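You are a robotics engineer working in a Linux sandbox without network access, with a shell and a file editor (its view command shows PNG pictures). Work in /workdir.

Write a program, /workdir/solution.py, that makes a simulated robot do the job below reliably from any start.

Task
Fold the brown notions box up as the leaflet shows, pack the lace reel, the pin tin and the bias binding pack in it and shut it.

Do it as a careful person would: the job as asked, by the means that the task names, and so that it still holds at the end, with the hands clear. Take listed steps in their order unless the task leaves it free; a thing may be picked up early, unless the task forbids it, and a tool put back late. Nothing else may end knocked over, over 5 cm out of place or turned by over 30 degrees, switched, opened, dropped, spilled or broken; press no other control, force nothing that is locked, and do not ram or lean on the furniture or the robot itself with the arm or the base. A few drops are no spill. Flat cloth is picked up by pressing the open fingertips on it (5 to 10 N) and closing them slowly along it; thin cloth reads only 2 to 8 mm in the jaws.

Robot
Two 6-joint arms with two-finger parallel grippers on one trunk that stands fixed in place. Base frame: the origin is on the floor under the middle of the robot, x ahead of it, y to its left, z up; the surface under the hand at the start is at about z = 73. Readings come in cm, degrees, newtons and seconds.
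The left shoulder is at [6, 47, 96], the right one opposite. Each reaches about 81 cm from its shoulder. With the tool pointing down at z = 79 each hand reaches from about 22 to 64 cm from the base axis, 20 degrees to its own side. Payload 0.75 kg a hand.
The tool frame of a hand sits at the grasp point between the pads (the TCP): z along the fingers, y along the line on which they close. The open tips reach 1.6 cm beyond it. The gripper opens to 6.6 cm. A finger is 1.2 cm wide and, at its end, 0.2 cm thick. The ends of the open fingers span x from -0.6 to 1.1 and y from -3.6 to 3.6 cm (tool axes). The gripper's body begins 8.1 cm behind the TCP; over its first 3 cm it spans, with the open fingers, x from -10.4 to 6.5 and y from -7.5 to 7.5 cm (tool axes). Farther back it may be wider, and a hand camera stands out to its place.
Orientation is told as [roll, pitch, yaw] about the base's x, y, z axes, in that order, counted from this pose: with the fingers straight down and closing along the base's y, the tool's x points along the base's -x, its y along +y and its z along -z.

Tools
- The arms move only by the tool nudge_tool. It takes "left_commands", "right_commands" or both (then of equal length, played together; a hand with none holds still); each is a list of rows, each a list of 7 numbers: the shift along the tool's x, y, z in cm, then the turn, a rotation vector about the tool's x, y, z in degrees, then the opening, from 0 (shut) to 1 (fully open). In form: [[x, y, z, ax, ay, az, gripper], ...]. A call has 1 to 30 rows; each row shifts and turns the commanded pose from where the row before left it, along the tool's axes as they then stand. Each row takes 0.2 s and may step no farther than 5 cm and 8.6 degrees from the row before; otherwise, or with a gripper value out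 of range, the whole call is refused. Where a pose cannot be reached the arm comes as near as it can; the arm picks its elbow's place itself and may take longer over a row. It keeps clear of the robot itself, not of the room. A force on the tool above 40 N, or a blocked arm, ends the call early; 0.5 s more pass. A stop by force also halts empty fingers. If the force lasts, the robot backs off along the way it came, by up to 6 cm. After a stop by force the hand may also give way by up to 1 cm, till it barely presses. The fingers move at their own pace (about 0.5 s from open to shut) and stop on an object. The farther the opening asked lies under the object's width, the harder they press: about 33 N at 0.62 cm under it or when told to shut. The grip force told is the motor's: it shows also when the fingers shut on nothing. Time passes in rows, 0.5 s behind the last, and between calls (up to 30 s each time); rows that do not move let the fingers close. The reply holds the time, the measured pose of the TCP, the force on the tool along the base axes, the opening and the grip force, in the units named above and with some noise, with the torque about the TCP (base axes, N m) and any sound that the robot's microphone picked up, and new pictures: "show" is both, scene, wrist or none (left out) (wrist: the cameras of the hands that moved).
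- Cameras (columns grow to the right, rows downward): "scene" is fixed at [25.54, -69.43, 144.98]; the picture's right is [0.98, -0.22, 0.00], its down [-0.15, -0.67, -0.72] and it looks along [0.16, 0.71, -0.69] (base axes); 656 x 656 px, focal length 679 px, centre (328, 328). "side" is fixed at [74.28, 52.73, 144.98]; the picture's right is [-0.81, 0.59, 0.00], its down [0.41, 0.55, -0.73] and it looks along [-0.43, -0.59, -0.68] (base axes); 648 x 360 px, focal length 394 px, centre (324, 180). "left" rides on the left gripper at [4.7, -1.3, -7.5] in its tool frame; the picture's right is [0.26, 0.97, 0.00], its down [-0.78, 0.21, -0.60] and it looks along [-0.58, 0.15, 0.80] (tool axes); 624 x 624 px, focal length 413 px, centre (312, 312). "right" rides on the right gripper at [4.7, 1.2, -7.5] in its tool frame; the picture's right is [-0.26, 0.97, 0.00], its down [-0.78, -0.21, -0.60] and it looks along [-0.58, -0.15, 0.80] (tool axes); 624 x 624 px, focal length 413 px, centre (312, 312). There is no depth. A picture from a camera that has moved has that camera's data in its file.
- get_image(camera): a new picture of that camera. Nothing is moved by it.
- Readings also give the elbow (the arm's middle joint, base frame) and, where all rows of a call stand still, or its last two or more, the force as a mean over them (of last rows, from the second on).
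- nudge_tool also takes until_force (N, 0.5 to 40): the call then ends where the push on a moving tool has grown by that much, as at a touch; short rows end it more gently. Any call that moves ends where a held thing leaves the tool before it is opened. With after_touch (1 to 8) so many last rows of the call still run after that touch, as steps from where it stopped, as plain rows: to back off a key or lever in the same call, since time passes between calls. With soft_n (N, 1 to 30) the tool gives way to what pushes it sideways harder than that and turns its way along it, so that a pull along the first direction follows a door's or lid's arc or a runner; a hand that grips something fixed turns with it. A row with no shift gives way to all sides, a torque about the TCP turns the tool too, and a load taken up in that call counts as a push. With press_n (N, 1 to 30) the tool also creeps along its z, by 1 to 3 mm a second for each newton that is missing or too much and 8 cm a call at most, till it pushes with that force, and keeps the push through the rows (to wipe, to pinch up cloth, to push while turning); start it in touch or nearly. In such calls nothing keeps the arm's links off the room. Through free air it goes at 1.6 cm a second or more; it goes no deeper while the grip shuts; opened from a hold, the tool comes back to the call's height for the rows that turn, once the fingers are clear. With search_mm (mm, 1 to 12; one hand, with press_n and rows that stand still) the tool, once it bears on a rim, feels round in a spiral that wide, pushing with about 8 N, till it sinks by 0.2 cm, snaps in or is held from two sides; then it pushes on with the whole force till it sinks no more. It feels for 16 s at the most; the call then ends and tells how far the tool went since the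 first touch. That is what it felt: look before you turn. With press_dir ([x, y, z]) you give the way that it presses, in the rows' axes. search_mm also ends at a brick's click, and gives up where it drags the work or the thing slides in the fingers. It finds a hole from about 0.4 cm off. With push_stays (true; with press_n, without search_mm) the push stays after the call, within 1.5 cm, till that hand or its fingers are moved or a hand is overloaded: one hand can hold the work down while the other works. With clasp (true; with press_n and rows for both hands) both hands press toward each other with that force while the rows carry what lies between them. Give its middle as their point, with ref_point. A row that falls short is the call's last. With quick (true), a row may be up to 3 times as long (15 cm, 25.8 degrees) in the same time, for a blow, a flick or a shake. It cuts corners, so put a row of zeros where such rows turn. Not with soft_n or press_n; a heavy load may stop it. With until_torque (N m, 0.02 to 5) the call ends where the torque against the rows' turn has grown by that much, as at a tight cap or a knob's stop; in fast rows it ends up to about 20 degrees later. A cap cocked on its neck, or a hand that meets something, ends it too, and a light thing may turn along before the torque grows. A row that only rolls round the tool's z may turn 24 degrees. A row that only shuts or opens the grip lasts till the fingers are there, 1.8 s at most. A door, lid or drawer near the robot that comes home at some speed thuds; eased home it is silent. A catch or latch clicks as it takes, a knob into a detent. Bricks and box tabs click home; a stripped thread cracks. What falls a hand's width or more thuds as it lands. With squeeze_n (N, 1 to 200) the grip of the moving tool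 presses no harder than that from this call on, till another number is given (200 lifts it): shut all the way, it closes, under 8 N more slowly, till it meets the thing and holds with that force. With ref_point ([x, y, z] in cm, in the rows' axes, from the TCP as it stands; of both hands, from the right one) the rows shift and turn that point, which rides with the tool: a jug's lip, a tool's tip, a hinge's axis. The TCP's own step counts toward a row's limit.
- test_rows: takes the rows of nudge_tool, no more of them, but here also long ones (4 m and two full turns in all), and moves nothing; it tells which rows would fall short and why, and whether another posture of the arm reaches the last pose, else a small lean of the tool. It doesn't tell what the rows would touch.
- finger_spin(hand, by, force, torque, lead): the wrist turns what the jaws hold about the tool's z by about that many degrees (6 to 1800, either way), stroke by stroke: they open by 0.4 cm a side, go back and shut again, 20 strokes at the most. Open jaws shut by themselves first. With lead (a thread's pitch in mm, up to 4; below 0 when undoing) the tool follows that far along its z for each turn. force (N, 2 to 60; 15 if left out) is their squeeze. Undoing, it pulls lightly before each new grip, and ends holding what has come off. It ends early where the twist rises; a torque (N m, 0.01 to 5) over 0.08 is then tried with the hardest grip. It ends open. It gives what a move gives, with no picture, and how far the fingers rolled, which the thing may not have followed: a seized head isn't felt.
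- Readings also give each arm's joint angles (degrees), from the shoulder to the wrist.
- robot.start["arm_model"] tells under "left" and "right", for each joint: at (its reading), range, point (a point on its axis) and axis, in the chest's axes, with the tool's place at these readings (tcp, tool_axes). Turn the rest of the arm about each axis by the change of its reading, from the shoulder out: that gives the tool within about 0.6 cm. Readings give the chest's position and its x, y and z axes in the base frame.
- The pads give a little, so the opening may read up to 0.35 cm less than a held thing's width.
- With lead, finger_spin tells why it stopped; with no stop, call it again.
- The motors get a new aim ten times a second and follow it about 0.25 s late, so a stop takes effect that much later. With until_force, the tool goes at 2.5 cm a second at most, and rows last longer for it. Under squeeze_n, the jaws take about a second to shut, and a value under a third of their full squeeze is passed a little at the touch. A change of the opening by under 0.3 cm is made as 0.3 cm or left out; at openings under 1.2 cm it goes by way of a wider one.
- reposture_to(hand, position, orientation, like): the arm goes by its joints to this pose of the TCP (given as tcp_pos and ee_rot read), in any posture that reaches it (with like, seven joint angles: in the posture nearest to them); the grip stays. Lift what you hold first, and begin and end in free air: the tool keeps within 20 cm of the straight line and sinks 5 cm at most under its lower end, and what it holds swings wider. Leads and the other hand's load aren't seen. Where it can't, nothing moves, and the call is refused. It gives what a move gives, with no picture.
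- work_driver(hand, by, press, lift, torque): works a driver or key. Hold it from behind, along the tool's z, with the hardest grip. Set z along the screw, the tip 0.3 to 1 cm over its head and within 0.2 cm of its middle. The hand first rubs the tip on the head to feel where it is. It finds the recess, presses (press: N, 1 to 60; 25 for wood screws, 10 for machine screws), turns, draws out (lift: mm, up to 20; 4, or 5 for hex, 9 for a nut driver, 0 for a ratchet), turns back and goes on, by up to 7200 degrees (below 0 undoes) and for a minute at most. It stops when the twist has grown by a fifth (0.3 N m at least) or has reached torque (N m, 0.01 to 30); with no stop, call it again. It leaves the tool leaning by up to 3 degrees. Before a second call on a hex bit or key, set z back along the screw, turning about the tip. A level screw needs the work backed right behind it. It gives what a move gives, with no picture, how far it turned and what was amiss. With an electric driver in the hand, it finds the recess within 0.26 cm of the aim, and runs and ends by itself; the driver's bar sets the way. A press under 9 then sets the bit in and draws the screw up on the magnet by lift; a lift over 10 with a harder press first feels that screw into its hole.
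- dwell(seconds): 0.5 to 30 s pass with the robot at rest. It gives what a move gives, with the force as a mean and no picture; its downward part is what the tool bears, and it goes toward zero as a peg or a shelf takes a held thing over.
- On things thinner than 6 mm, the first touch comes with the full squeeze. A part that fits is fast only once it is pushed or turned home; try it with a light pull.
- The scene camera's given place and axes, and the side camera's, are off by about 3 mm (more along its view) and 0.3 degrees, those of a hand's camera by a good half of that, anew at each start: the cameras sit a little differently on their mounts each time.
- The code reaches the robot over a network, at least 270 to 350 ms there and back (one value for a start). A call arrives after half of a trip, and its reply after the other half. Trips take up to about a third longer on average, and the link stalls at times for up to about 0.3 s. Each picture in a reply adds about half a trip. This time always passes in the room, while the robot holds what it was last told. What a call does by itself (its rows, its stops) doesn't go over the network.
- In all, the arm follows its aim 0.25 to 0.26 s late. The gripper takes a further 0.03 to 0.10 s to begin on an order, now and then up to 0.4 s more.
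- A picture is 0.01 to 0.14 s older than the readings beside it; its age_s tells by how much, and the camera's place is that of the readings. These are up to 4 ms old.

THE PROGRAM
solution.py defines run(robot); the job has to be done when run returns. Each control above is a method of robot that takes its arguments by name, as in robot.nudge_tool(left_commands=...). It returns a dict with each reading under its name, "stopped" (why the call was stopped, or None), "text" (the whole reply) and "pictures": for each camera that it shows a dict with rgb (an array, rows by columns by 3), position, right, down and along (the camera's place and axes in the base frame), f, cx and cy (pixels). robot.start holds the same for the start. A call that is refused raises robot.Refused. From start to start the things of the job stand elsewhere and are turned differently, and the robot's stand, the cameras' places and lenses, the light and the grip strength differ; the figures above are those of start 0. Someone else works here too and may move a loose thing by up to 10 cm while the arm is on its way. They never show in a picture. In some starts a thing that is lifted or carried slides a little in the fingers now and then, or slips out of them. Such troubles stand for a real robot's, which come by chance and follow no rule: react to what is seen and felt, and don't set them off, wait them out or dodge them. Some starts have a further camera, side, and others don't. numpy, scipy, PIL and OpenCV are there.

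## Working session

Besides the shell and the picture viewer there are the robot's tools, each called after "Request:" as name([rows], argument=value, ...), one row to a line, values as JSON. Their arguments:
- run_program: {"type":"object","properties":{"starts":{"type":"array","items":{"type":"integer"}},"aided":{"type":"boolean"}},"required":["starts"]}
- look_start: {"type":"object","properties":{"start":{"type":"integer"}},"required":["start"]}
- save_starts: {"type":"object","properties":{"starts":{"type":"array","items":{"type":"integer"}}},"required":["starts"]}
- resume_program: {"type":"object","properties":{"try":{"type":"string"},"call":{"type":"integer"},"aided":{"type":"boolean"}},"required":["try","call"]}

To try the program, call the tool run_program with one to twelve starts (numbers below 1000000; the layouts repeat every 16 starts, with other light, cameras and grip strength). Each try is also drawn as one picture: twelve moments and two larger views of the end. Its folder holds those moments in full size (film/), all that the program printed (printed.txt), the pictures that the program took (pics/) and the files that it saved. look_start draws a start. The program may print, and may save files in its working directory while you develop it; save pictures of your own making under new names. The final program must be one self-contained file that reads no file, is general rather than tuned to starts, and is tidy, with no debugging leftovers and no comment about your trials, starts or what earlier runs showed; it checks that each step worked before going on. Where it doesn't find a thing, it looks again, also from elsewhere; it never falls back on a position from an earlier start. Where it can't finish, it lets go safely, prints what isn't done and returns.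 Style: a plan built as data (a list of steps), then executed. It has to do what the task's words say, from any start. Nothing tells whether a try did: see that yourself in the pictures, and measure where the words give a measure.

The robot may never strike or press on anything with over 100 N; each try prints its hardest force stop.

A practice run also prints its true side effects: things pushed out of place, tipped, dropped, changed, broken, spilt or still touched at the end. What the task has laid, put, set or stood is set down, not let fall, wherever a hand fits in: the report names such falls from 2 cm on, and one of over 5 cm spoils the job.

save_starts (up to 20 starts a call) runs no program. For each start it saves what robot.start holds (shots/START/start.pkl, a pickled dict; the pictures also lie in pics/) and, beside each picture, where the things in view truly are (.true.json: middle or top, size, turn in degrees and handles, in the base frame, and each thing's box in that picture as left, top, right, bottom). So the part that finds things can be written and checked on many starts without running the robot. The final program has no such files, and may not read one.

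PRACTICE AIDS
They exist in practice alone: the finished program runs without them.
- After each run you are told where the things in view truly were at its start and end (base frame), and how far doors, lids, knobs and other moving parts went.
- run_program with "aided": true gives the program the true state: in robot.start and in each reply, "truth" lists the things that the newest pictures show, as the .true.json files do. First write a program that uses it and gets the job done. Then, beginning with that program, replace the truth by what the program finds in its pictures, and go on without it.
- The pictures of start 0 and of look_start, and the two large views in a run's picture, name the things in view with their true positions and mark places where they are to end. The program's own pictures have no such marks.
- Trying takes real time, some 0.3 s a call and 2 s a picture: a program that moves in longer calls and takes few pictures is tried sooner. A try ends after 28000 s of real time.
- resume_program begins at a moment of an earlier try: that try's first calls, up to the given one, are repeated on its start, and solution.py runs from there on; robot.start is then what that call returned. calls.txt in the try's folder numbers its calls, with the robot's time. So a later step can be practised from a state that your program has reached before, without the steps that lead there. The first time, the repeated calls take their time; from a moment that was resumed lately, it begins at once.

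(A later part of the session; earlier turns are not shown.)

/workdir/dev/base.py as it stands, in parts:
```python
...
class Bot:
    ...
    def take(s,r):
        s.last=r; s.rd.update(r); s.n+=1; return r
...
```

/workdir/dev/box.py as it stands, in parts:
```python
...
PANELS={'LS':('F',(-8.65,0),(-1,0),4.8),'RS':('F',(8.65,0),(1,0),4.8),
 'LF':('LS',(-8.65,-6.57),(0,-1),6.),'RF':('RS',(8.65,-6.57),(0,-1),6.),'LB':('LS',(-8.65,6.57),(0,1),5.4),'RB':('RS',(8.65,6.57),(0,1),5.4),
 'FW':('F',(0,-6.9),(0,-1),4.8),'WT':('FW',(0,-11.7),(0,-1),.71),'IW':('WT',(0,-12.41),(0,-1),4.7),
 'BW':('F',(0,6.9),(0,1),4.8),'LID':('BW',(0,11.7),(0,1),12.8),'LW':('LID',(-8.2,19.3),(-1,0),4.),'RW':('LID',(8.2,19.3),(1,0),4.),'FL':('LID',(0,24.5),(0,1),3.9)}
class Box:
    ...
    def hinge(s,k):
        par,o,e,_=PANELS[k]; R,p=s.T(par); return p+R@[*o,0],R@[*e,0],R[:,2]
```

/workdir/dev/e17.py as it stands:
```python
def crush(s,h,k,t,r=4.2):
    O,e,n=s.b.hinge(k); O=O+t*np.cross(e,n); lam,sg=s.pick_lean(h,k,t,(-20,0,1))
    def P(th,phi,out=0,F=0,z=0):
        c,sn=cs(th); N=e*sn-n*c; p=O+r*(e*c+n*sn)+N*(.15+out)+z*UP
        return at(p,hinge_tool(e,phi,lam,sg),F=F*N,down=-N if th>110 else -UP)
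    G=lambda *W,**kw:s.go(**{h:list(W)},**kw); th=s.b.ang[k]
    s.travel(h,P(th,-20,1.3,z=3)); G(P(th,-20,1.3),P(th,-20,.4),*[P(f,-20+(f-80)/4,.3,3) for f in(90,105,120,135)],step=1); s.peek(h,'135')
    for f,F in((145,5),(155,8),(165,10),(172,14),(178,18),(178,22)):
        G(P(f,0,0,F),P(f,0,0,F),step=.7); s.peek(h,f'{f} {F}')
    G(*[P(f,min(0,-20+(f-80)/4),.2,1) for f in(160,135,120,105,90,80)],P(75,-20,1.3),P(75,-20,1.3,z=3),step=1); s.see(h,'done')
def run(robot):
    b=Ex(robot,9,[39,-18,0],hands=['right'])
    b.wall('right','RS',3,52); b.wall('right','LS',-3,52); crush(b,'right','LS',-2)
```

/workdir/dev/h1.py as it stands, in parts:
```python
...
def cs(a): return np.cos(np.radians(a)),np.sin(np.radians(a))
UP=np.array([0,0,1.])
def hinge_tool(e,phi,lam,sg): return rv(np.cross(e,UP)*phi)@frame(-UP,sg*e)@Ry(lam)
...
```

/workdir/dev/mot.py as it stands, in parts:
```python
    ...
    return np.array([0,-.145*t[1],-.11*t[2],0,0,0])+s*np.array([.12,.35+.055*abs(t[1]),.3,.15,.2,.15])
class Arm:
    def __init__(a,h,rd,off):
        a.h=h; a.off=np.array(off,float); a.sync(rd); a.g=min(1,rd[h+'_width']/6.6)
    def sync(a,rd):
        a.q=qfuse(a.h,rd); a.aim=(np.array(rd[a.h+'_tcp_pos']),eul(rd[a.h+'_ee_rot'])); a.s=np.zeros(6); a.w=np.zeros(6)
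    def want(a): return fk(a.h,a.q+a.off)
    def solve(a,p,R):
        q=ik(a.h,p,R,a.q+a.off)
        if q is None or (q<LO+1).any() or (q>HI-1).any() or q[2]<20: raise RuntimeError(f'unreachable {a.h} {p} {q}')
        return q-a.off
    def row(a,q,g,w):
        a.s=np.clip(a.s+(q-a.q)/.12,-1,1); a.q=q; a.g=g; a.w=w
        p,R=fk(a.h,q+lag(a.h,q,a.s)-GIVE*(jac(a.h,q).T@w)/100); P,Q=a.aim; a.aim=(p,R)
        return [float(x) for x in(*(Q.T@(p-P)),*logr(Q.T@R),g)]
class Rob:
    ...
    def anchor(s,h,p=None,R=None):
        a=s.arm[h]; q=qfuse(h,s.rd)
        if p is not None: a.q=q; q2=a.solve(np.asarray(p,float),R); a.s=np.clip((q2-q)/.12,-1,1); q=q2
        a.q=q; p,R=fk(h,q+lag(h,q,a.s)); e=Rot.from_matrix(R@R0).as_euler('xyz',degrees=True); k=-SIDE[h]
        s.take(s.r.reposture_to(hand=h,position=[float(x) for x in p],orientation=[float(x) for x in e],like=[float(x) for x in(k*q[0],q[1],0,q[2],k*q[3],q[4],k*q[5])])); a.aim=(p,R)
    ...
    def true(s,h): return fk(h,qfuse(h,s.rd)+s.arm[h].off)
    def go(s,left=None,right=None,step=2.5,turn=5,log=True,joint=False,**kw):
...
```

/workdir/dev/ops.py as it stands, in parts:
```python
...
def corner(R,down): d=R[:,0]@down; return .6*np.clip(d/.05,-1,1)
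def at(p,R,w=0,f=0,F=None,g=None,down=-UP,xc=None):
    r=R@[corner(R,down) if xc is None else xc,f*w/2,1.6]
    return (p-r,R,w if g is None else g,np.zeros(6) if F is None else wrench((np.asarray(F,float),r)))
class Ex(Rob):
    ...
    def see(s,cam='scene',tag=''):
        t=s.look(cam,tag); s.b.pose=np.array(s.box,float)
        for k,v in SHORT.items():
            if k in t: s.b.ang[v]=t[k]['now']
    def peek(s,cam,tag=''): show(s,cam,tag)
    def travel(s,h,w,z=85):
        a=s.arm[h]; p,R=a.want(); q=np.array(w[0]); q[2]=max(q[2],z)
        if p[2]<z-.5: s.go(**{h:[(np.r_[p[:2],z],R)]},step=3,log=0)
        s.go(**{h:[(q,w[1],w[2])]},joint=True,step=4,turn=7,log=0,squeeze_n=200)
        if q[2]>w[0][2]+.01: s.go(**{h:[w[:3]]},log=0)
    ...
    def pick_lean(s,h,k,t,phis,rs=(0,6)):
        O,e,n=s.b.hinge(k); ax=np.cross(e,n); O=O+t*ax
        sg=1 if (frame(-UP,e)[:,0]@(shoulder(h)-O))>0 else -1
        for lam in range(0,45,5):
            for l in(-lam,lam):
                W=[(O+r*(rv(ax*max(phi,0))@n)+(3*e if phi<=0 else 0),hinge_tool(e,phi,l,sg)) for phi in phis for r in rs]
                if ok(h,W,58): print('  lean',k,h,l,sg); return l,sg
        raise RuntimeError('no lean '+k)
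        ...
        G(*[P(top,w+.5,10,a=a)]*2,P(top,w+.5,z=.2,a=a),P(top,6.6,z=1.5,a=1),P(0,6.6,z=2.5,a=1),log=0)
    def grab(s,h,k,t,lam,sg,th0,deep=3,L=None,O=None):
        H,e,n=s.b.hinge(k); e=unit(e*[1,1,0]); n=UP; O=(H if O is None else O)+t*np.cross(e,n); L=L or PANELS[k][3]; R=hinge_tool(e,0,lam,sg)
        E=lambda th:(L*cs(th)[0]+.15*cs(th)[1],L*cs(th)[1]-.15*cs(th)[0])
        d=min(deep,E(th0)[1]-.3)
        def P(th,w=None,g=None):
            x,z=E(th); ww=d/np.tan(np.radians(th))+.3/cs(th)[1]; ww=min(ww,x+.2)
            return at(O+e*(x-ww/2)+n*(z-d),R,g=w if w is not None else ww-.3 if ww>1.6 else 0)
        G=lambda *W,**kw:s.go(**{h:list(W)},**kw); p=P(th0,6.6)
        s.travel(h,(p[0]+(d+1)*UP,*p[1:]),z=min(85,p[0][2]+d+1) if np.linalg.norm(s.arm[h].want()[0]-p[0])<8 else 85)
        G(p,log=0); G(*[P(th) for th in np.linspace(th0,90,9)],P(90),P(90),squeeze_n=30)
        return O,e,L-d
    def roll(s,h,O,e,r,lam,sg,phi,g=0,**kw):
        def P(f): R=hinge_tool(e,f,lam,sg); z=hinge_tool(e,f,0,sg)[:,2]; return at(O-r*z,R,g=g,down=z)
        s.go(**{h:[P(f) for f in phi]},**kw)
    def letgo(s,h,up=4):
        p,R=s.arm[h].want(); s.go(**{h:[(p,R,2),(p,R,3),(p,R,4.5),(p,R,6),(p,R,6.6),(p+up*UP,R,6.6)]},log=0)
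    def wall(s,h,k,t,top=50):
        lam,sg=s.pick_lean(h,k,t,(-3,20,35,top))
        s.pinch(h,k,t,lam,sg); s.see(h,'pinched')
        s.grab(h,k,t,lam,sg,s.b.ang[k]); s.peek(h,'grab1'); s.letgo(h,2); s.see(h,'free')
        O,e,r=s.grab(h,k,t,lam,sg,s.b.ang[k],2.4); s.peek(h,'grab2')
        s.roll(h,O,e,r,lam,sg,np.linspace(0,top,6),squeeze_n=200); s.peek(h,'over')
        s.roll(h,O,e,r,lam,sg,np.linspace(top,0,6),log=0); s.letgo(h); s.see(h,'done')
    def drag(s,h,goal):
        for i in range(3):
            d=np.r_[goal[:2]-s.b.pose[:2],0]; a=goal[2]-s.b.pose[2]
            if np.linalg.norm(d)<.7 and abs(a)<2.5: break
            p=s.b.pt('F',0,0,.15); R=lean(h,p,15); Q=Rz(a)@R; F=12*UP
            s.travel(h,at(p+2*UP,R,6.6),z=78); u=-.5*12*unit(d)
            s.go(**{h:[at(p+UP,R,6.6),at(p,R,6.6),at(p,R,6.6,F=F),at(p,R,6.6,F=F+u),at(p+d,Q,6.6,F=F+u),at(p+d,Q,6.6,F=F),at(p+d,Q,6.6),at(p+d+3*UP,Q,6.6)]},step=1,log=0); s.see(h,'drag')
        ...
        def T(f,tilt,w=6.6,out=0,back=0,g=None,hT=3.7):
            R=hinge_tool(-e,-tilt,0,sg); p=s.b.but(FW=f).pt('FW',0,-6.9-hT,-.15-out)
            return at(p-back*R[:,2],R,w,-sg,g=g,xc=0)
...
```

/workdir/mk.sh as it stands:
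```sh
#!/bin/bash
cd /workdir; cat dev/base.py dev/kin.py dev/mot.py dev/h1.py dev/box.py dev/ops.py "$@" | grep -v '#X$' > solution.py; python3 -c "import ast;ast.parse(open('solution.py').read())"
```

```bash
cd /workdir && cat > dev/e19.py <<'E'
def run(robot):
    s=Ex(robot,9,[39,-18,0],hands=['right']); h='right'; k='RS'; t=3; lam,sg=0,-1; a=1.45
    O,e,n=s.b.hinge(k); O=O+t*np.cross(e,n)+.15*n
    def P(phi,z):
        R=hinge_tool(e,phi,lam,sg); ri=R@[0,-sg*3.3,1.6]
        return (O-a*e+UP*z-ri,R,6.6)
    def say(tag):
        p,R=s.true(h); w=s.rd[h+'_width']
        print(tag,s.rd['time_s'],'in',p+R@[0,-sg*w/2,1.6],'out',p+R@[0,sg*w/2,1.6],s.rd[h+'_ft_force'],w,s.rd[h+'_gripper_force'],[l for l in s.last['text'].split('\n') if not l.startswith(('stops so','left_','right_','time_s','chest','left joints','right joints'))])
    def N(rows,**kw): s.take(robot.nudge_tool(right_commands=[[float(x) for x in r] for r in rows],**kw))
    s.go(right=[P(-1.6,1.5),P(-1.6,.3)],step=.6,log=0); say('a')
    N([[0]*6+[1]]*6,press_n=10); say('b')
    N([[0]*6+[1]]*2); say('c')
    N([[0]*6+[1]]*6,press_n=10,push_stays=True); say('d')
    N([[0,-sg*.15,0,0,0,0,5.3/6.6]]*2+[[0]*6+[5.3/6.6]]*5,press_n=12,squeeze_n=14,push_stays=True); say('e'); s.peek(h)
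    w=s.rd[h+'_width']; ax=hinge_tool(e,0,lam,sg).T@np.cross(e,UP)
    for i in range(3):
        p,R=s.true(h)
        N([[0,0,0,*(ax*2.5),(w-1)/6.6]]*5,press_n=12,press_dir=[float(x) for x in R.T@-UP],ref_point=[0,-sg*w/2,1.6],push_stays=True); say('f'); s.peek(h); w=s.rd[h+'_width']
E
./mk.sh dev/e19.py
```

```text
(no output)
```

Request:
resume_program(try="038_start9", call=23, aided=true)

```text
start 9: the program ran to its end; ended at 66 s after 13 calls; force stops 0; side effects: notions box is still touched; notions box lid is still touched; picture: runs/041_start9/film.png
truly, at the start (base frame, cm): brown notions box middle [44.6, -11.6, 73.1], turned 3.0 degrees; lace reel middle [44.2, 34.4, 73.9], turned -4.0 degrees; brown notions box inside top [44.6, -11.4, 73.3], turned 3.0 degrees; pin tin middle [34.6, -34.6, 73.9], turned 95.0 degrees; bias binding pack middle [32.8, 25.2, 73.8], turned -43.0 degrees; brown notions box left front ear middle [34.0, -21.6, 73.1], turned to -0.0 degrees (shut 90.0, open 0.0); brown notions box left side middle [33.5, -12.1, 73.1], turned to 0.0 degrees (shut 90.0, open 0.0); brown notions box front wall middle [45.0, -20.9, 73.1], turned to -0.0 degrees (shut 90.0, open 0.0); brown notions box wall top middle [45.1, -23.6, 73.1], turned to -0.0 degrees (shut 90.0, open 0.0); brown notions box inner wall middle [45.3, -26.3, 73.1], turned to 0.0 degrees (shut 90.0, open 0.0); brown notions box lid flap middle [43.4, 14.9, 73.1], turned to 0.0 degrees (shut 90.0, open 0.0); brown notions box left back ear middle [33.1, -2.8, 73.1], turned to 0.0 degrees (shut 90.0, open 0.0); brown notions box back wall middle [44.2, -2.3, 73.1], turned to -0.0 degrees (shut 90.0, open 0.0); brown notions box left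 lid wing middle [33.8, 6.4, 73.1], turned to 0.0 degrees (shut 90.0, open 0.0); brown notions box lid middle [43.8, 6.5, 73.1], turned to -0.0 degrees (shut 90.0, open 0.0); brown notions box right front ear middle [56.1, -20.6, 73.1], turned to -0.0 degrees (shut 90.0, open 0.0)
truly, at the end (base frame, cm): brown notions box middle [39.3, -18.1, 73.2], turned 1.0 degrees; lace reel middle [44.2, 34.4, 73.9], turned -4.0 degrees; brown notions box inside top [39.3, -17.9, 73.3], turned 1.0 degrees; pin tin middle [55.9, -42.2, 73.9], turned 95.0 degrees; bias binding pack middle [32.8, 25.2, 73.8], turned -43.0 degrees; brown notions box lid middle [39.1, 0.0, 73.1], turned to -0.0 degrees (shut 90.0, open 0.0); brown notions box right side middle [50.4, -18.0, 73.2], turned to 0.0 degrees (shut 90.0, open 0.0); brown notions box lid flap middle [39.1, 8.4, 73.1], turned to 0.1 degrees (shut 90.0, open 0.0); brown notions box right front ear middle [50.5, -27.5, 73.2], turned to 0.0 degrees (shut 90.0, open 0.0); brown notions box right lid wing middle [49.1, 0.4, 73.2], turned to 0.1 degrees (shut 90.0, open 0.0); brown notions box left lid wing middle [29.1, 0.2, 73.2], turned to 0.1 degrees (shut 90.0, open 0.0); brown notions box front wall middle [39.4, -27.4, 73.2], turned to 0.0 degrees (shut 90.0, open 0.0); brown notions box back wall middle [39.2, -8.8, 73.1], turned to -0.0 degrees (shut 90.0, open 0.0); brown notions box right back ear middle [50.3, -8.7, 73.2], turned to 0.0 degrees (shut 90.0, open 0.0); brown notions box wall top middle [39.5, -30.1, 73.2], turned to -0.0 degrees (shut 90.0, open 0.0); brown notions box inner wall middle [39.5, -32.8, 73.2], turned to -0.0 degrees (shut 90.0, open 0.0)
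truly, parts that move: brown notions box left front ear turns from 90 (shut) to 0 (open) degrees: -0 at the start, -0 to -0 on the way, -0 at the end; brown notions box left side turns from 90 (shut) to 0 (open) degrees: 0 at the start, 0 to 0 on the way, 0 at the end; brown notions box front wall turns from 90 (shut) to 0 (open) degrees: -0 at the start, -0 to -0 on the way, 0 at the end; brown notions box wall top turns from 90 (shut) to 0 (open) degrees: -0 at the start, -0 to -0 on the way, -0 at the end; brown notions box inner wall turns from 90 (shut) to 0 (open) degrees: 0 at the start, 0 to 0 on the way, -0 at the end; brown notions box lid flap turns from 90 (shut) to 0 (open) degrees: 0 at the start, 0 to 0.1 on the way, 0.1 at the end; brown notions box left back ear turns from 90 (shut) to 0 (open) degrees: 0 at the start, 0 to 0 on the way, 0 at the end; brown notions box back wall turns from 90 (shut) to 0 (open) degrees: -0 at the start, -0 to -0 on the way, -0 at the end
a 49.8 in [ 46.18 -21.03  73.68] out [ 52.73 -21.03  73.48] [-6.0, -3.2, 3.0] 6.55 0.1 []
b 51.8 in [ 46.26 -20.99  73.28] out [ 52.86 -20.98  73.11] [-8.7, -6.3, 13.9] 6.6 1.5 []
c 53.0 in [ 46.27 -20.99  73.28] out [ 52.87 -20.97  73.11] [-8.6, -5.2, 14.6] 6.6 1.5 []
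d 55.0 in [ 46.28 -20.99  73.28] out [ 52.88 -20.96  73.11] [-8.4, -5.3, 13.4] 6.6 1.2 []
e 57.2 in [ 47.03 -20.96  73.25] out [ 52.52 -20.97  73.18] [1.1, -0.3, 12.3] 5.49 6.1 []
    [7] [39.0, -18.1, 73.1] 0.0 0 RS=1
f 60.0 in [ 47.3  -20.94  73.28] out [ 51.81 -20.93  74.16] [-2.1, -1.6, 16.4] 4.6 1.6 []
    [9] [39.0, -18.1, 73.1] 0.0 0 
f 62.5 in [ 47.55 -20.92  73.3 ] out [ 50.94 -20.91  74.75] [-2.9, -2.9, 15.7] 3.69 0.7 []
    [11] [39.2, -18.1, 73.1] 0.0 0 
f 65.3 in [ 48.12 -20.63  73.34] out [ 50.2  -20.66  74.82] [-1.7, -4.2, 11.9] 2.55 0.1 []
    [13] [39.3, -18.1, 73.2] 1.0 0
```

```bash
cd /workdir && cat > dev/e19.py <<'E'
def run(robot):
    s=Ex(robot,9,[39,-18,0],hands=['right']); h='right'; k='RS'; t=3; lam,sg=0,-1; a=1.5
    O,e,n=s.b.hinge(k); O=O+t*np.cross(e,n)+.15*n
    def P(phi,z):
        R=hinge_tool(e,phi,lam,sg); ri=R@[0,-sg*3.3,1.6]
        return (O-a*e+UP*z-ri,R,6.6)
    def say(tag):
        p,R=s.true(h); w=s.rd[h+'_width']
        print(tag,s.rd['time_s'],'in',p+R@[0,-sg*w/2,1.6],'out',p+R@[0,sg*w/2,1.6],s.rd[h+'_ft_force'],w,s.rd[h+'_gripper_force'],[l for l in s.last['text'].split('\n') if not l.startswith(('stops so','left_','right_','time_s','chest','left joints','right joints'))])
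    def N(rows,**kw): s.take(robot.nudge_tool(right_commands=[[float(x) for x in r] for r in rows],**kw))
    s.go(right=[P(-2,1.5),P(-2,.3)],step=.6,log=0); say('a')
    N([[0]*6+[1]]*7,press_n=20,push_stays=True); say('d')
    for g in(6.2,5.9,5.6):
        N([[0,-sg*.2,0,0,0,0,g/6.6]]+[[0]*6+[g/6.6]]*3,press_n=20,squeeze_n=16,push_stays=True); say('e')
    w=s.rd[h+'_width']; ax=hinge_tool(e,0,lam,sg).T@np.cross(e,UP)
    for i in range(4):
        p,R=s.true(h)
        N([[0,0,0,*(ax*2.5),(w-.5)/6.6]]*5,press_n=20,press_dir=[float(x) for x in R.T@-UP],ref_point=[0,-sg*w/2,1.6],push_stays=True); say('f'); s.peek(h); w=s.rd[h+'_width']
E
./mk.sh dev/e19.py
```

```text
(no output)
```

Request:
resume_program(try="038_start9", call=23, aided=true)

```text
start 9: the program ran to its end; ended at 66 s after 14 calls; force stops 0; side effects: notions box is still touched; notions box lid is still touched; picture: runs/042_start9/film.png
truly, at the start (base frame, cm): brown notions box middle [44.6, -11.6, 73.1], turned 3.0 degrees; lace reel middle [44.2, 34.4, 73.9], turned -4.0 degrees; brown notions box inside top [44.6, -11.4, 73.3], turned 3.0 degrees; pin tin middle [34.6, -34.6, 73.9], turned 95.0 degrees; bias binding pack middle [32.8, 25.2, 73.8], turned -43.0 degrees; brown notions box left front ear middle [34.0, -21.6, 73.1], turned to -0.0 degrees (shut 90.0, open 0.0); brown notions box left side middle [33.5, -12.1, 73.1], turned to 0.0 degrees (shut 90.0, open 0.0); brown notions box front wall middle [45.0, -20.9, 73.1], turned to -0.0 degrees (shut 90.0, open 0.0); brown notions box wall top middle [45.1, -23.6, 73.1], turned to -0.0 degrees (shut 90.0, open 0.0); brown notions box inner wall middle [45.3, -26.3, 73.1], turned to 0.0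 degrees (shut 90.0, open 0.0); brown notions box lid flap middle [43.4, 14.9, 73.1], turned to 0.0 degrees (shut 90.0, open 0.0); brown notions box left back ear middle [33.1, -2.8, 73.1], turned to 0.0 degrees (shut 90.0, open 0.0); brown notions box back wall middle [44.2, -2.3, 73.1], turned to -0.0 degrees (shut 90.0, open 0.0); brown notions box left lid wing middle [33.8, 6.4, 73.1], turned to 0.0 degrees (shut 90.0, open 0.0); brown notions box lid middle [43.8, 6.5, 73.1], turned to -0.0 degrees (shut 90.0, open 0.0); brown notions box right front ear middle [56.1, -20.6, 73.1], turned to -0.0 degrees (shut 90.0, open 0.0)
truly, at the end (base frame, cm): brown notions box middle [39.7, -18.0, 73.1], turned 1.0 degrees; lace reel middle [44.2, 34.4, 73.9], turned -4.0 degrees; brown notions box inside top [39.7, -17.8, 73.3], turned 1.0 degrees; pin tin middle [55.9, -42.2, 73.9], turned 95.0 degrees; bias binding pack middle [32.8, 25.2, 73.8], turned -43.0 degrees; brown notions box lid middle [39.2, 0.1, 73.1], turned to -0.0 degrees (shut 90.0, open 0.0); brown notions box right side middle [50.8, -17.7, 73.2], turned to 0.0 degrees (shut 90.0, open 0.0); brown notions box lid flap middle [39.0, 8.5, 73.1], turned to 0.1 degrees (shut 90.0, open 0.0); brown notions box right front ear middle [51.0, -27.2, 73.2], turned to 0.0 degrees (shut 90.0, open 0.0); brown notions box front wall middle [39.9, -27.3, 73.2], turned to 0.0 degrees (shut 90.0, open 0.0); brown notions box right lid wing middle [49.2, 0.7, 73.1], turned to 0.1 degrees (shut 90.0, open 0.0); brown notions box left lid wing middle [29.2, 0.2, 73.1], turned to 0.1 degrees (shut 90.0, open 0.0); brown notions box back wall middle [39.5, -8.7, 73.1], turned to -0.0 degrees (shut 90.0, open 0.0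); brown notions box wall top middle [40.0, -30.1, 73.2], turned to -0.0 degrees (shut 90.0, open 0.0); brown notions box right back ear middle [50.5, -8.5, 73.2], turned to 0.0 degrees (shut 90.0, open 0.0); brown notions box inner wall middle [40.1, -32.8, 73.2], turned to -0.0 degrees (shut 90.0, open 0.0)
truly, parts that move: brown notions box left front ear turns from 90 (shut) to 0 (open) degrees: -0 at the start, -0 to -0 on the way, -0 at the end; brown notions box left side turns from 90 (shut) to 0 (open) degrees: 0 at the start, 0 to 0 on the way, 0 at the end; brown notions box front wall turns from 90 (shut) to 0 (open) degrees: -0 at the start, -0 to -0 on the way, 0 at the end; brown notions box wall top turns from 90 (shut) to 0 (open) degrees: -0 at the start, -0 to -0 on the way, -0 at the end; brown notions box inner wall turns from 90 (shut) to 0 (open) degrees: 0 at the start, 0 to 0 on the way, -0 at the end; brown notions box lid flap turns from 90 (shut) to 0 (open) degrees: 0 at the start, 0 to 0.1 on the way, 0.1 at the end; brown notions box left back ear turns from 90 (shut) to 0 (open) degrees: 0 at the start, 0 to 0 on the way, 0 at the end; brown notions box back wall turns from 90 (shut) to 0 (open) degrees: -0 at the start, -0 to -0 on the way, -0 at the end
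a 49.8 in [ 46.25 -20.87  73.88] out [ 52.8  -20.86  73.64] [-6.0, -2.8, 3.0] 6.55 0.1 []
d 52.0 in [ 46.27 -20.89  73.27] out [ 52.87 -20.81  73.05] [-14.4, -9.7, 23.3] 6.6 1.6 []
e 53.6 in [ 46.36 -20.87  73.26] out [ 52.76 -20.78  73.05] [-4.0, -1.9, 22.5] 6.4 6.1 []
e 55.2 in [ 46.37 -20.88  73.26] out [ 52.74 -20.79  73.13] [-0.7, -1.5, 21.8] 6.37 14.7 []
e 56.9 in [ 46.41 -20.88  73.26] out [ 52.75 -20.78  73.15] [-0.7, -2.0, 21.4] 6.34 14.2 []
f 58.7 in [ 46.46 -20.88  73.27] out [ 52.33 -20.81  74.42] [-6.6, -5.7, 26.6] 5.98 2.3 []
    [8] [39.2, -18.0, 73.1] 0.0 0 
f 61.0 in [ 46.79 -20.83  73.32] out [ 51.84 -20.82  75.52] [-6.2, -5.1, 22.6] 5.51 0.1 []
    [10] [39.4, -18.0, 73.1] 1.0 0 
f 63.3 in [ 47.09 -20.73  73.36] out [ 51.09 -20.76  76.22] [-6.0, -6.5, 19.5] 4.91 0.1 []
    [12] [39.6, -18.0, 73.1] 1.0 0 
f 65.6 in [ 47.36 -20.65  73.38] out [ 50.19 -20.73  76.54] [-5.7, -7.3, 22.1] 4.24 0.2 []
    [14] [39.7, -18.0, 73.1] 1.0 0
```

```bash
cd /workdir && cat > dev/e19.py <<'E'
def pinch(s,h,k,t,lam,sg,top=45,L=None,tilt=-1.7):
    O,e,n=s.b.hinge(k); O=O+t*np.cross(e,n)+.15*n; L=L or PANELS[k][3]; A=s.arm[h]; G=lambda *W,**kw:s.go(**{h:list(W)},log=0,**kw)
    def P(phi,w,x,z,f,g=None):
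        R=hinge_tool(e,phi,lam,sg); return at(O+x*e+z*UP,R,w,f*sg,g=g,down=-UP if phi<0 else hinge_tool(e,phi,0,sg)[:,2])
    def tips():
        p,R=s.true(h); w=s.rd[h+'_width']; return [((x:=p+R@[corner(R,-UP),f*sg*w/2,1.6]-O)@e,x[2]) for f in(-1,1)]
    def say(tag): print(tag,np.round(tips(),2).tolist(),s.rd[h+'_ft_force'],s.rd[h+'_width'],s.rd[h+'_gripper_force'])
    def press(F,*W,**kw): G(*W,press_n=F,press_dir=[float(x) for x in W[len(W)//2][1].T@-UP],push_stays=True,**kw)
    s.travel(h,P(-4,6.6,L+.4,2,1)); G(P(-4,6.6,L+.4,0,1),step=.6); say('hover'); A.frozen=True
    press(3,*[P(-4,6.6,L+.4,0,1)]*4); say('touch')
    press(3,*[P(-4,6.2,L-.3,0,1)]*4); say('slid')
    press(20,*[P(tilt,6.2,L-.1,0,1)]*7); say('pressed')
    press(20,*[P(tilt,5.9,L-.4,0,1,5.5)]*4,squeeze_n=16); say('squeezed')
    w=s.rd[h+'_width']+.1; a=w-L; wd=lambda th:np.hypot(a+L*cs(th)[0],L*cs(th)[1])-.1
    x,z=L-.4-5.9,5.9*np.sin(np.radians(-tilt)); ch=lambda th:np.degrees(np.arctan2(L*cs(th)[1],a+L*cs(th)[0]))
    for th0,th1 in((0,16),(16,36),(36,60)):
        press(20,*[P(ch(th),wd(th),x,z+.2*cs(ch(th))[1],-1,wd(th1)-.7) for th in np.linspace(th0,th1,6)[1:]]); say('roll'); s.peek(h)
    w=s.rd[h+'_width']; f=ch(60); A.frozen=False
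    G(*[P(f,w+.5,x,z+.2,-1)]*2,P(f,w+.5,x,z+1.5,-1),P(f,6.6,-1,z+2.5,-1),P(0,6.6,-1,5,-1)); s.anchor(h); s.see(h,'done')
def run(robot):
    s=Ex(robot,9,[39,-18,0],hands=['right']); pinch(s,'right','RS',3,0,-1)
    pinch(s,'right','LS',-3,*s.pick_lean('right','LS',-3,(-3,20,35,50)))
E
python3 - <<'E'
s=open('/workdir/dev/mot.py').read()
s=s.replace("a.s=np.clip(a.s+(q-a.q)/.12,-1,1); a.q=q; a.g=g","a.s=a.s if a.frozen else np.clip(a.s+(q-a.q)/.12,-1,1); a.q=q; a.g=g").replace("class Arm:\n","class Arm:\n    frozen=False\n")
open('/workdir/dev/mot.py','w').write(s)
E
./mk.sh dev/e19.py
```

```text
(no output)
```

Request:
resume_program(try="038_start9", call=23, aided=true)

```text
start 9: the program ran to its end; ended at 101 s after 35 calls; force stops 1, the hardest at 40 N; side effects: none; picture: runs/043_start9/film.png
truly, at the start (base frame, cm): brown notions box middle [44.6, -11.6, 73.1], turned 3.0 degrees; lace reel middle [44.2, 34.4, 73.9], turned -4.0 degrees; brown notions box inside top [44.6, -11.4, 73.3], turned 3.0 degrees; pin tin middle [34.6, -34.6, 73.9], turned 95.0 degrees; bias binding pack middle [32.8, 25.2, 73.8], turned -43.0 degrees; brown notions box left front ear middle [34.0, -21.6, 73.1], turned to -0.0 degrees (shut 90.0, open 0.0); brown notions box left side middle [33.5, -12.1, 73.1], turned to 0.0 degrees (shut 90.0, open 0.0); brown notions box front wall middle [45.0, -20.9, 73.1], turned to -0.0 degrees (shut 90.0, open 0.0); brown notions box wall top middle [45.1, -23.6, 73.1], turned to -0.0 degrees (shut 90.0, open 0.0); brown notions box inner wall middle [45.3, -26.3, 73.1], turned to 0.0 degrees (shut 90.0, open 0.0); brown notions box lid flap middle [43.4, 14.9, 73.1], turned to 0.0 degrees (shut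 90.0, open 0.0); brown notions box left back ear middle [33.1, -2.8, 73.1], turned to 0.0 degrees (shut 90.0, open 0.0); brown notions box back wall middle [44.2, -2.3, 73.1], turned to -0.0 degrees (shut 90.0, open 0.0); brown notions box left lid wing middle [33.8, 6.4, 73.1], turned to 0.0 degrees (shut 90.0, open 0.0); brown notions box lid middle [43.8, 6.5, 73.1], turned to -0.0 degrees (shut 90.0, open 0.0); brown notions box right front ear middle [56.1, -20.6, 73.1], turned to -0.0 degrees (shut 90.0, open 0.0)
truly, at the end (base frame, cm): brown notions box middle [39.9, -18.4, 73.2], turned 0.0 degrees; lace reel middle [44.2, 34.4, 73.9], turned -4.0 degrees; brown notions box inside top [39.9, -18.2, 73.3], turned 0.0 degrees; pin tin middle [55.9, -42.2, 73.9], turned 95.0 degrees; bias binding pack middle [32.8, 25.2, 73.8], turned -43.0 degrees; brown notions box lid middle [39.9, -0.2, 73.1], turned to 0.0 degrees (shut 90.0, open 0.0); brown notions box left side middle [28.9, -18.4, 73.6], turned to 11.2 degrees (shut 90.0, open 0.0); brown notions box lid flap middle [39.8, 8.1, 73.2], turned to 1.0 degrees (shut 90.0, open 0.0); brown notions box left front ear middle [29.0, -27.9, 73.7], turned to 0.1 degrees (shut 90.0, open 0.0); brown notions box left lid wing middle [29.9, 0.0, 73.2], turned to 0.1 degrees (shut 90.0, open 0.0); brown notions box right lid wing middle [49.9, 0.1, 73.2], turned to 0.1 degrees (shut 90.0, open 0.0); brown notions box back wall middle [39.9, -9.0, 73.2], turned to 0.1 degrees (shut 90.0, open 0.0); brown notions box left back ear middle [28.9, -9.1, 73.6], turned to 0.0 degrees (shut 90.0, open 0.0); brown notions box front wall middle [40.0, -27.7, 73.2], turned to -0.3 degrees (shut 90.0, open 0.0); brown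 notions box wall top middle [40.0, -30.4, 73.2], turned to -0.1 degrees (shut 90.0, open 0.0); brown notions box right back ear middle [50.9, -9.1, 73.2], turned to 0.3 degrees (shut 90.0, open 0.0)
truly, parts that move: brown notions box left front ear turns from 90 (shut) to 0 (open) degrees: -0 at the start, -0 to 0.2 on the way, 0.1 at the end; brown notions box left side turns from 90 (shut) to 0 (open) degrees: 0 at the start, 0 to 35.9 on the way, 11.2 at the end; brown notions box front wall turns from 90 (shut) to 0 (open) degrees: -0 at the start, -0.3 to 0.2 on the way, -0.3 at the end; brown notions box wall top turns from 90 (shut) to 0 (open) degrees: -0 at the start, -0.1 to -0 on the way, -0.1 at the end; brown notions box inner wall turns from 90 (shut) to 0 (open) degrees: 0 at the start, 0 to 0 on the way, -0 at the end; brown notions box lid flap turns from 90 (shut) to 0 (open) degrees: 0 at the start, 0 to 1 on the way, 1 at the end; brown notions box left back ear turns from 90 (shut) to 0 (open) degrees: 0 at the start, 0 to 0.1 on the way, 0 at the end; brown notions box back wall turns from 90 (shut) to 0 (open) degrees: -0 at the start, -0.5 to 0.1 on the way, 0.1 at the end
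hover [[-1.5, 0.41], [5.04, -0.06]] [-4.3, -2.8, 3.7] 6.55 0.0
touch [[-1.42, 0.13], [5.03, -0.32]] [-6.0, -3.7, 9.4] 6.47 0.1
slid [[-1.19, 0.03], [4.99, -0.34]] [9.5, 4.2, 5.6] 6.19 0.0
pressed [[-1.09, -0.04], [5.2, -0.17]] [0.3, -1.7, 21.2] 6.29 2.8
squeezed [[-0.76, -0.02], [5.04, -0.11]] [-2.3, -2.3, 21.3] 5.8 9.2
roll [[-0.7, -0.04], [4.28, 1.18]] [-2.7, -2.4, 20.5] 5.12 1.1
    [11] [39.1, -18.1, 73.1] 0.0 0 
roll [[-0.65, 0.01], [3.47, 2.39]] [-5.5, -3.2, 21.6] 4.76 0.0
    [13] [39.2, -18.1, 73.1] 0.0 0 
roll [[-0.62, 0.06], [2.3, 3.65]] [-5.3, -4.1, 21.5] 4.63 0.1
    [15] [39.2, -18.1, 73.1] 0.0 0 
   done [18] [38.7, -18.2, 73.2] -1.0 0 
  lean LS right 0 1
hover [[-1.32, 0.52], [5.27, 0.06]] [0.0, -0.5, 3.9] 6.6 0.1
touch [[-1.25, -0.02], [5.33, -0.46]] [-1.1, -1.6, 4.8] 6.6 0.1
slid [[-1.38, -0.03], [4.8, -0.45]] [-4.5, -5.0, 3.0] 6.19 0.0
   TXT ['stopped in row 4 (right hand): the force on the tool passed its limit at 40 N (the readings are from after the stop); the commanded pose is now the measured one']
pressed [[-1.43, -0.02], [4.71, -0.28]] [0.9, 1.7, 5.6] 6.14 0.0
squeezed [[-1.44, -0.02], [4.02, -0.25]] [-9.5, -10.3, 26.9] 5.46 0.3
roll [[-1.44, 0.02], [3.63, 1.19]] [-9.3, -7.8, 17.1] 5.2 10.5
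    [28] [39.5, -18.0, 73.1] -1.0 0 LS=17
roll [[-1.32, 0.07], [2.94, 2.57]] [-10.1, -6.7, 22.5] 4.94 8.0
    [30] [39.5, -18.0, 73.1] -1.0 0 LS=36
roll [[-1.14, 0.1], [1.38, 3.35]] [-10.4, -4.6, 22.8] 4.11 0.0
    [32] [39.8, -18.0, 73.2] -1.0 0 LS=12
   done [35] [39.9, -18.4, 73.2] 0.0 0 LS=11 FL=1
```

```bash
cd /workdir && python3 - <<'E'
s=open('dev/ops.py').read()
old=s[s.index("    def pinch("):s.index("    def grab(")]
new='''    def pinch(s,h,k,t,lam,sg,th0=0,th1=42,L=None,W=6.6):
        O,e,n=s.b.hinge(k); O=O+t*np.cross(e,n)+.15*n; L=L or PANELS[k][3]; A=s.arm[h]; G=lambda *W,**kw:s.go(**{h:list(W)},log=0,**kw)
        def P(phi,w,x,z,f,g=None):
            R=hinge_tool(e,phi,lam,sg); return at(O+x*e+z*UP,R,w,f*sg,g=g,down=-UP if phi<0 else hinge_tool(e,phi,0,sg)[:,2])
        def tips():
            p,R=s.true(h); w=s.rd[h+'_width']; return np.array([((x:=p+R@[corner(R,-UP),f*sg*w/2,1.6]-O)@e,x[2]) for f in(-1,1)])
        def say(tag): print('  ',tag,tips().round(2).tolist(),s.rd[h+'_ft_force'],s.rd[h+'_width'],s.rd[h+'_gripper_force'])
        def press(F,*W,**kw): G(*W,press_n=F,press_dir=[float(x) for x in W[len(W)//2][1].T@-UP],push_stays=True,**kw)
        X=L*cs(th0)[0]
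        if th0==0:
            s.travel(h,P(1,W,X+.45-W,1.5,-1)); G(P(1,W,X+.45-W,.3,-1),step=.6); A.frozen=True
            press(5,*[P(1,W,X+.45-W,.3,-1)]*5); z0=tips()[0,1]; say('inner')
            f=-4.5; press(3,*[P(f,W,X+.45,.1,1)]*6); say('touch'); z1=tips()[1,1]
            press(3,*[P(f,W-.4,X-.2,.1,1)]*4); say('slid')
            for i in range(5):
                (_,zi),(_,zo)=tips(); d=np.degrees((zi-z0-max(0,zo-z1-.04))/W)
                if i and zi<z0+.01 and zo<z1+.07: break
                f+=d+(.15 if zi>z0 else 0); press(16,*[P(f,W-.4,X-.1,.1,1)]*5); say('level')
            x,z=X-.3-(W-.6),.1-(W-.6)*cs(f)[1]
            press(18,*[P(f,W-.6,x,z,-1,W-1.1)]*4,squeeze_n=11); say('squeezed')
        else:
            f=max(-1,np.degrees((L*cs(th0)[1]-1.1)/W)); x,z=X+.45-W,.3
            s.travel(h,P(f,W,x,2.5,-1)); G(P(f,W,x,z,-1),step=.6); A.frozen=True
            press(15,*[P(f,W,x,z,-1)]*6); press(15,*[P(f,W-.6,x,z,-1,W-1.2)]*4,squeeze_n=12); say('squeezed')
        w=s.rd[h+'_width']+.1; a=w-X; wd=lambda th:np.hypot(a+L*cs(th)[0],L*cs(th)[1])-.1
        ch=lambda th:f+np.degrees(np.arctan2(L*cs(th)[1],a+L*cs(th)[0])-np.arctan2(L*cs(th0)[1],w))
        for ts in np.split(np.linspace(th0,th1,13)[1:],2):
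            press(18,*[P(ch(th),wd(th),x,z+.2*cs(ch(th))[1],-1,wd(ts[-1])-.6) for th in ts]); say('roll'); s.peek(h)
        w=s.rd[h+'_width']; f=ch(th1); A.frozen=False
        G(*[P(f,w+.5,x,z+.2,-1)]*2,P(f,w+.5,x,z+1.5,-1),P(f,6.6,-1,z+2.5,-1),P(0,6.6,-1,5.5,-1)); s.anchor(h); s.see(h,'pinched')
'''
s=s.replace(old,new)
old=s[s.index("    def wall("):s.index("    def drag(")]
new='''    def wall(s,h,k,t,top=50):
        lam,sg=s.pick_lean(h,k,t,(-3,20,35,top))
        s.pinch(h,k,t,lam,sg); assert s.b.ang[k]>5
        s.pinch(h,k,t,lam,sg,s.b.ang[k],66)
        O,e,r=s.grab(h,k,t,lam,sg,s.b.ang[k],2.4); s.peek(h,'grab2')
        s.roll(h,O,e,r,lam,sg,np.linspace(0,top,6),squeeze_n=200); s.peek(h,'over')
        s.roll(h,O,e,r,lam,sg,np.linspace(top,0,6),log=0); s.letgo(h); s.see(h,'done')
'''
s=s.replace(old,new)
open('dev/ops.py','w').write(s)
E
./mk.sh dev/e17.py
```

```text
(no output)
```

Request:
resume_program(try="038_start9", call=23, aided=true)

```text
start 9: the program crashed; ended at 72 s after 17 calls; force stops 0; side effects: notions box lid is still touched; picture: runs/044_start9/film.png
truly, at the start (base frame, cm): brown notions box middle [44.6, -11.6, 73.1], turned 3.0 degrees; lace reel middle [44.2, 34.4, 73.9], turned -4.0 degrees; brown notions box inside top [44.6, -11.4, 73.3], turned 3.0 degrees; pin tin middle [34.6, -34.6, 73.9], turned 95.0 degrees; bias binding pack middle [32.8, 25.2, 73.8], turned -43.0 degrees; brown notions box left front ear middle [34.0, -21.6, 73.1], turned to -0.0 degrees (shut 90.0, open 0.0); brown notions box left side middle [33.5, -12.1, 73.1], turned to 0.0 degrees (shut 90.0, open 0.0); brown notions box front wall middle [45.0, -20.9, 73.1], turned to -0.0 degrees (shut 90.0, open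 0.0); brown notions box wall top middle [45.1, -23.6, 73.1], turned to -0.0 degrees (shut 90.0, open 0.0); brown notions box inner wall middle [45.3, -26.3, 73.1], turned to 0.0 degrees (shut 90.0, open 0.0); brown notions box lid flap middle [43.4, 14.9, 73.1], turned to 0.0 degrees (shut 90.0, open 0.0); brown notions box left back ear middle [33.1, -2.8, 73.1], turned to 0.0 degrees (shut 90.0, open 0.0); brown notions box back wall middle [44.2, -2.3, 73.1], turned to -0.0 degrees (shut 90.0, open 0.0); brown notions box left lid wing middle [33.8, 6.4, 73.1], turned to 0.0 degrees (shut 90.0, open 0.0); brown notions box lid middle [43.8, 6.5, 73.1], turned to -0.0 degrees (shut 90.0, open 0.0); brown notions box right front ear middle [56.1, -20.6, 73.1], turned to -0.0 degrees (shut 90.0, open 0.0)
truly, at the end (base frame, cm): brown notions box middle [39.1, -18.1, 73.2], turned 0.0 degrees; lace reel middle [44.2, 34.4, 73.9], turned -4.0 degrees; brown notions box inside top [39.1, -17.9, 73.3], turned 0.0 degrees; pin tin middle [55.9, -42.2, 73.9], turned 95.0 degrees; bias binding pack middle [32.8, 25.2, 73.8], turned -43.0 degrees; brown notions box lid middle [39.1, 0.1, 73.1], turned to 0.0 degrees (shut 90.0, open 0.0); brown notions box lid flap middle [39.0, 8.4, 73.1], turned to 0.1 degrees (shut 90.0, open 0.0); brown notions box right side middle [50.2, -18.0, 73.2], turned to 0.0 degrees (shut 90.0, open 0.0); brown notions box right front ear middle [50.2, -27.5, 73.2], turned to 0.0 degrees (shut 90.0, open 0.0); brown notions box right lid wing middle [49.1, 0.4, 73.1], turned to 0.0 degrees (shut 90.0, open 0.0); brown notions box left lid wing middle [29.1, 0.3, 73.1], turned to 0.1 degrees (shut 90.0, open 0.0); brown notions box back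 wall middle [39.1, -8.7, 73.2], turned to -0.0 degrees (shut 90.0, open 0.0); brown notions box front wall middle [39.2, -27.4, 73.2], turned to 0.0 degrees (shut 90.0, open 0.0); brown notions box right back ear middle [50.1, -8.8, 73.2], turned to 0.0 degrees (shut 90.0, open 0.0); brown notions box wall top middle [39.2, -30.1, 73.2], turned to -0.0 degrees (shut 90.0, open 0.0); brown notions box left back ear middle [28.1, -8.8, 73.2], turned to 0.0 degrees (shut 90.0, open 0.0)
truly, parts that move: brown notions box left front ear turns from 90 (shut) to 0 (open) degrees: -0 at the start, -0 to -0 on the way, -0 at the end; brown notions box left side turns from 90 (shut) to 0 (open) degrees: 0 at the start, 0 to 0 on the way, 0 at the end; brown notions box front wall turns from 90 (shut) to 0 (open) degrees: -0 at the start, -0 to -0 on the way, 0 at the end; brown notions box wall top turns from 90 (shut) to 0 (open) degrees: -0 at the start, -0 to -0 on the way, -0 at the end; brown notions box inner wall turns from 90 (shut) to 0 (open) degrees: 0 at the start, 0 to 0 on the way, -0 at the end; brown notions box lid flap turns from 90 (shut) to 0 (open) degrees: 0 at the start, 0 to 0.1 on the way, 0.1 at the end; brown notions box left back ear turns from 90 (shut) to 0 (open) degrees: 0 at the start, 0 to 0.1 on the way, 0 at the end; brown notions box back wall turns from 90 (shut) to 0 (open) degrees: -0 at the start, -0 to -0 on the way, -0 at the end
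  lean RS right 0 -1
   inner [[-1.47, -0.02], [5.13, 0.11]] [-2.4, -1.5, 12.0] 6.6 1.1
   touch [[-1.46, 0.15], [5.02, -0.32]] [-7.6, -4.8, 8.2] 6.5 0.1
   slid [[-1.21, 0.09], [4.99, -0.33]] [8.8, 3.4, 7.3] 6.21 0.1
   level [[-1.12, -0.04], [5.17, -0.33]] [1.6, -0.5, 18.1] 6.29 2.5
   squeezed [[-1.1, -0.06], [4.97, -0.31]] [-3.1, -3.0, 19.5] 6.08 8.7
   roll [[-1.01, -0.01], [4.25, 1.25]] [-2.8, -2.5, 21.5] 5.41 1.5
    [12] [39.1, -18.1, 73.1] 0.0 0 
   roll [[-0.96, 0.01], [3.4, 2.54]] [-5.8, -2.9, 21.6] 5.04 0.1
    [14] [39.1, -18.1, 73.1] 0.0 0 
   pinched [17] [39.1, -18.1, 73.2] 0.0 0 
Traceback (most recent call last):
  File "solution.py", line 376, in run
    b.wall('right','RS',3,52); b.wall('right','LS',-3,52); crush(b,'right','LS',-2)
    ~~~~~~^^^^^^^^^^^^^^^^^^^
  File "solution.py", line 284, in wall
    s.pinch(h,k,t,lam,sg); assert s.b.ang[k]>5
                                  ^^^^^^^^^^^^
AssertionError
```

```bash
cd /workdir && ls runs | tail -3 && cat runs/044_start9/calls.txt | tail -20 && ls runs/044_start9/pics runs/042_start9/pics runs/041_start9/pics && python3 - <<'E'
from PIL import Image
import glob
fs=sorted(glob.glob('runs/041_start9/pics/*right.png'))[:2]+sorted(glob.glob('runs/044_start9/pics/*right.png'))[:1]
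o=Image.new('RGB',(624*len(fs),624))
for i,f in enumerate(fs): o.paste(Image.open(f),(624*i,0))
o.save('tmp/s.png'); print(fs)
E
```

```text
042_start9
043_start9
044_start9
21 42.5 s nudge_tool
22 45.5 s nudge_tool
23 47.1 s nudge_tool
24 48.1 s reposture_to
25 49.6 s nudge_tool
26 50.6 s nudge_tool
27 52.2 s nudge_tool
28 53.4 s nudge_tool
29 55.2 s nudge_tool
30 57.5 s nudge_tool
31 59.1 s nudge_tool
32 60.9 s nudge_tool
33 62.5 s nudge_tool
34 64.5 s nudge_tool
35 64.8 s get_image
36 67.1 s nudge_tool
37 67.4 s get_image
38 70.4 s nudge_tool
39 71.4 s reposture_to
40 71.7 s get_image
runs/041_start9/pics:
041_right.json
041_right.png
043_right.json
043_right.png
046_right.json
046_right.png
048_right.json
048_right.png

runs/042_start9/pics:
042_right.json
042_right.png
044_right.json
044_right.png
046_right.json
046_right.png
049_right.json
049_right.png

runs/044_start9/pics:
047_right.json
047_right.png
049_right.json
049_right.png
053_right.json
053_right.png
['runs/041_start9/pics/041_right.png', 'runs/041_start9/pics/043_right.png', 'runs/044_start9/pics/047_right.png']
```

View /workdir/tmp/s.png

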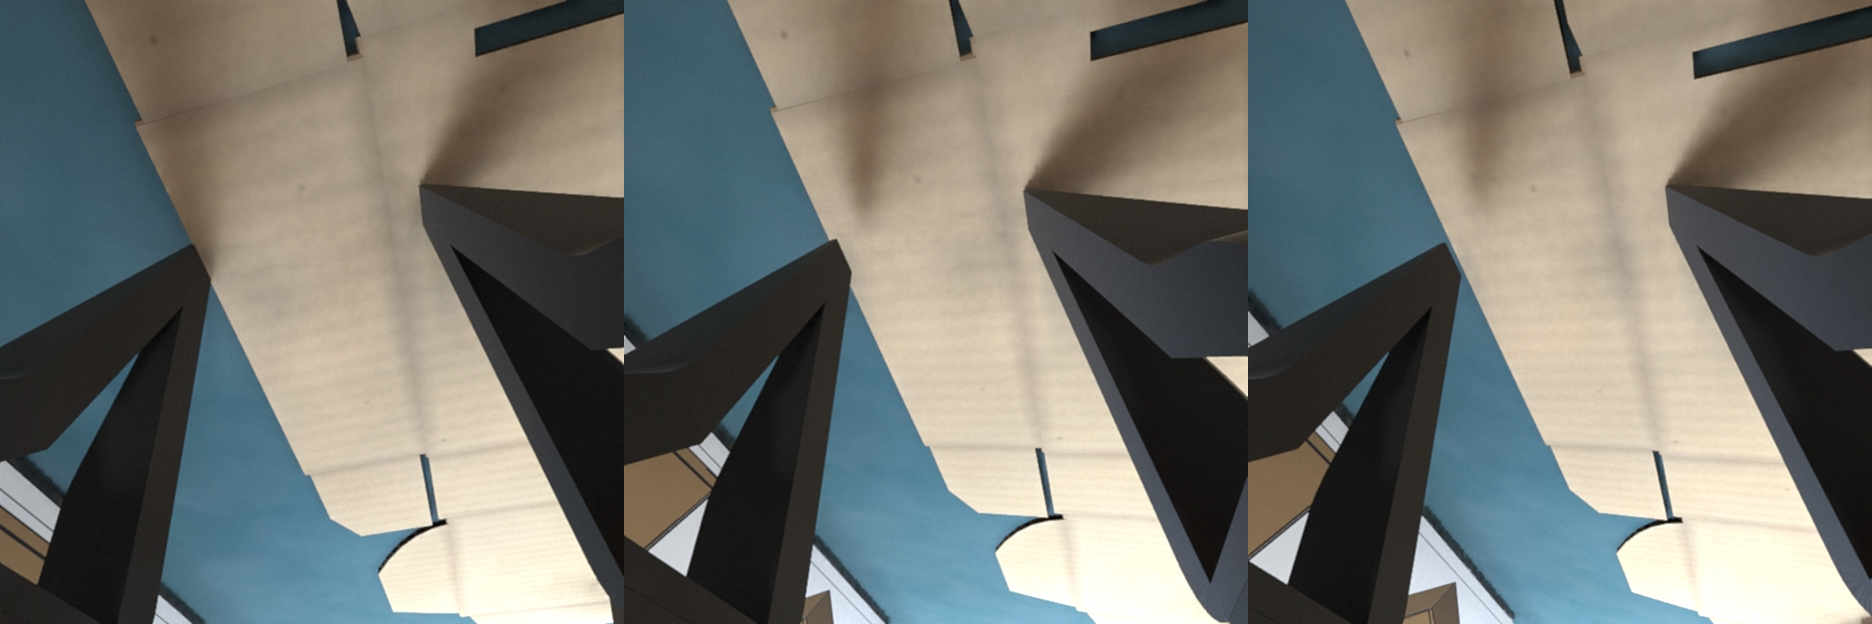

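```bash
cd /workdir && python3 - <<'E'
s=open('dev/ops.py').read()
s=s.replace("x,z=X-.3-(W-.6),.1-(W-.6)*cs(f)[1]","x,z=X-IN-(W-.6),.1-(W-.6)*cs(f)[1]").replace("press(18,*[P(f,W-.6,x,z,-1,W-1.1)]*4,squeeze_n=11)","press(PN,*[P(f,W-.6,x,z,-1,W-1.1)]*4,squeeze_n=SQ)")
s=s.replace("for ts in np.split(np.linspace(th0,th1,13)[1:],2):\n            press(18,","for ts in np.split(np.linspace(th0,th1,17)[1:],NS):\n            press(PN,")
s=s.replace("DBG=0","DBG=0; IN=.5; PN=20; SQ=15; NS=2")
open('dev/ops.py','w').write(s)
E
cat > dev/e20.py <<'E'
NS=8
def run(robot):
    b=Ex(robot,9,[39.1,-18,0],hands=['right']); b.pinch('right','RS',3,0,-1)
E
./mk.sh dev/e20.py
```

```text
(no output)
```

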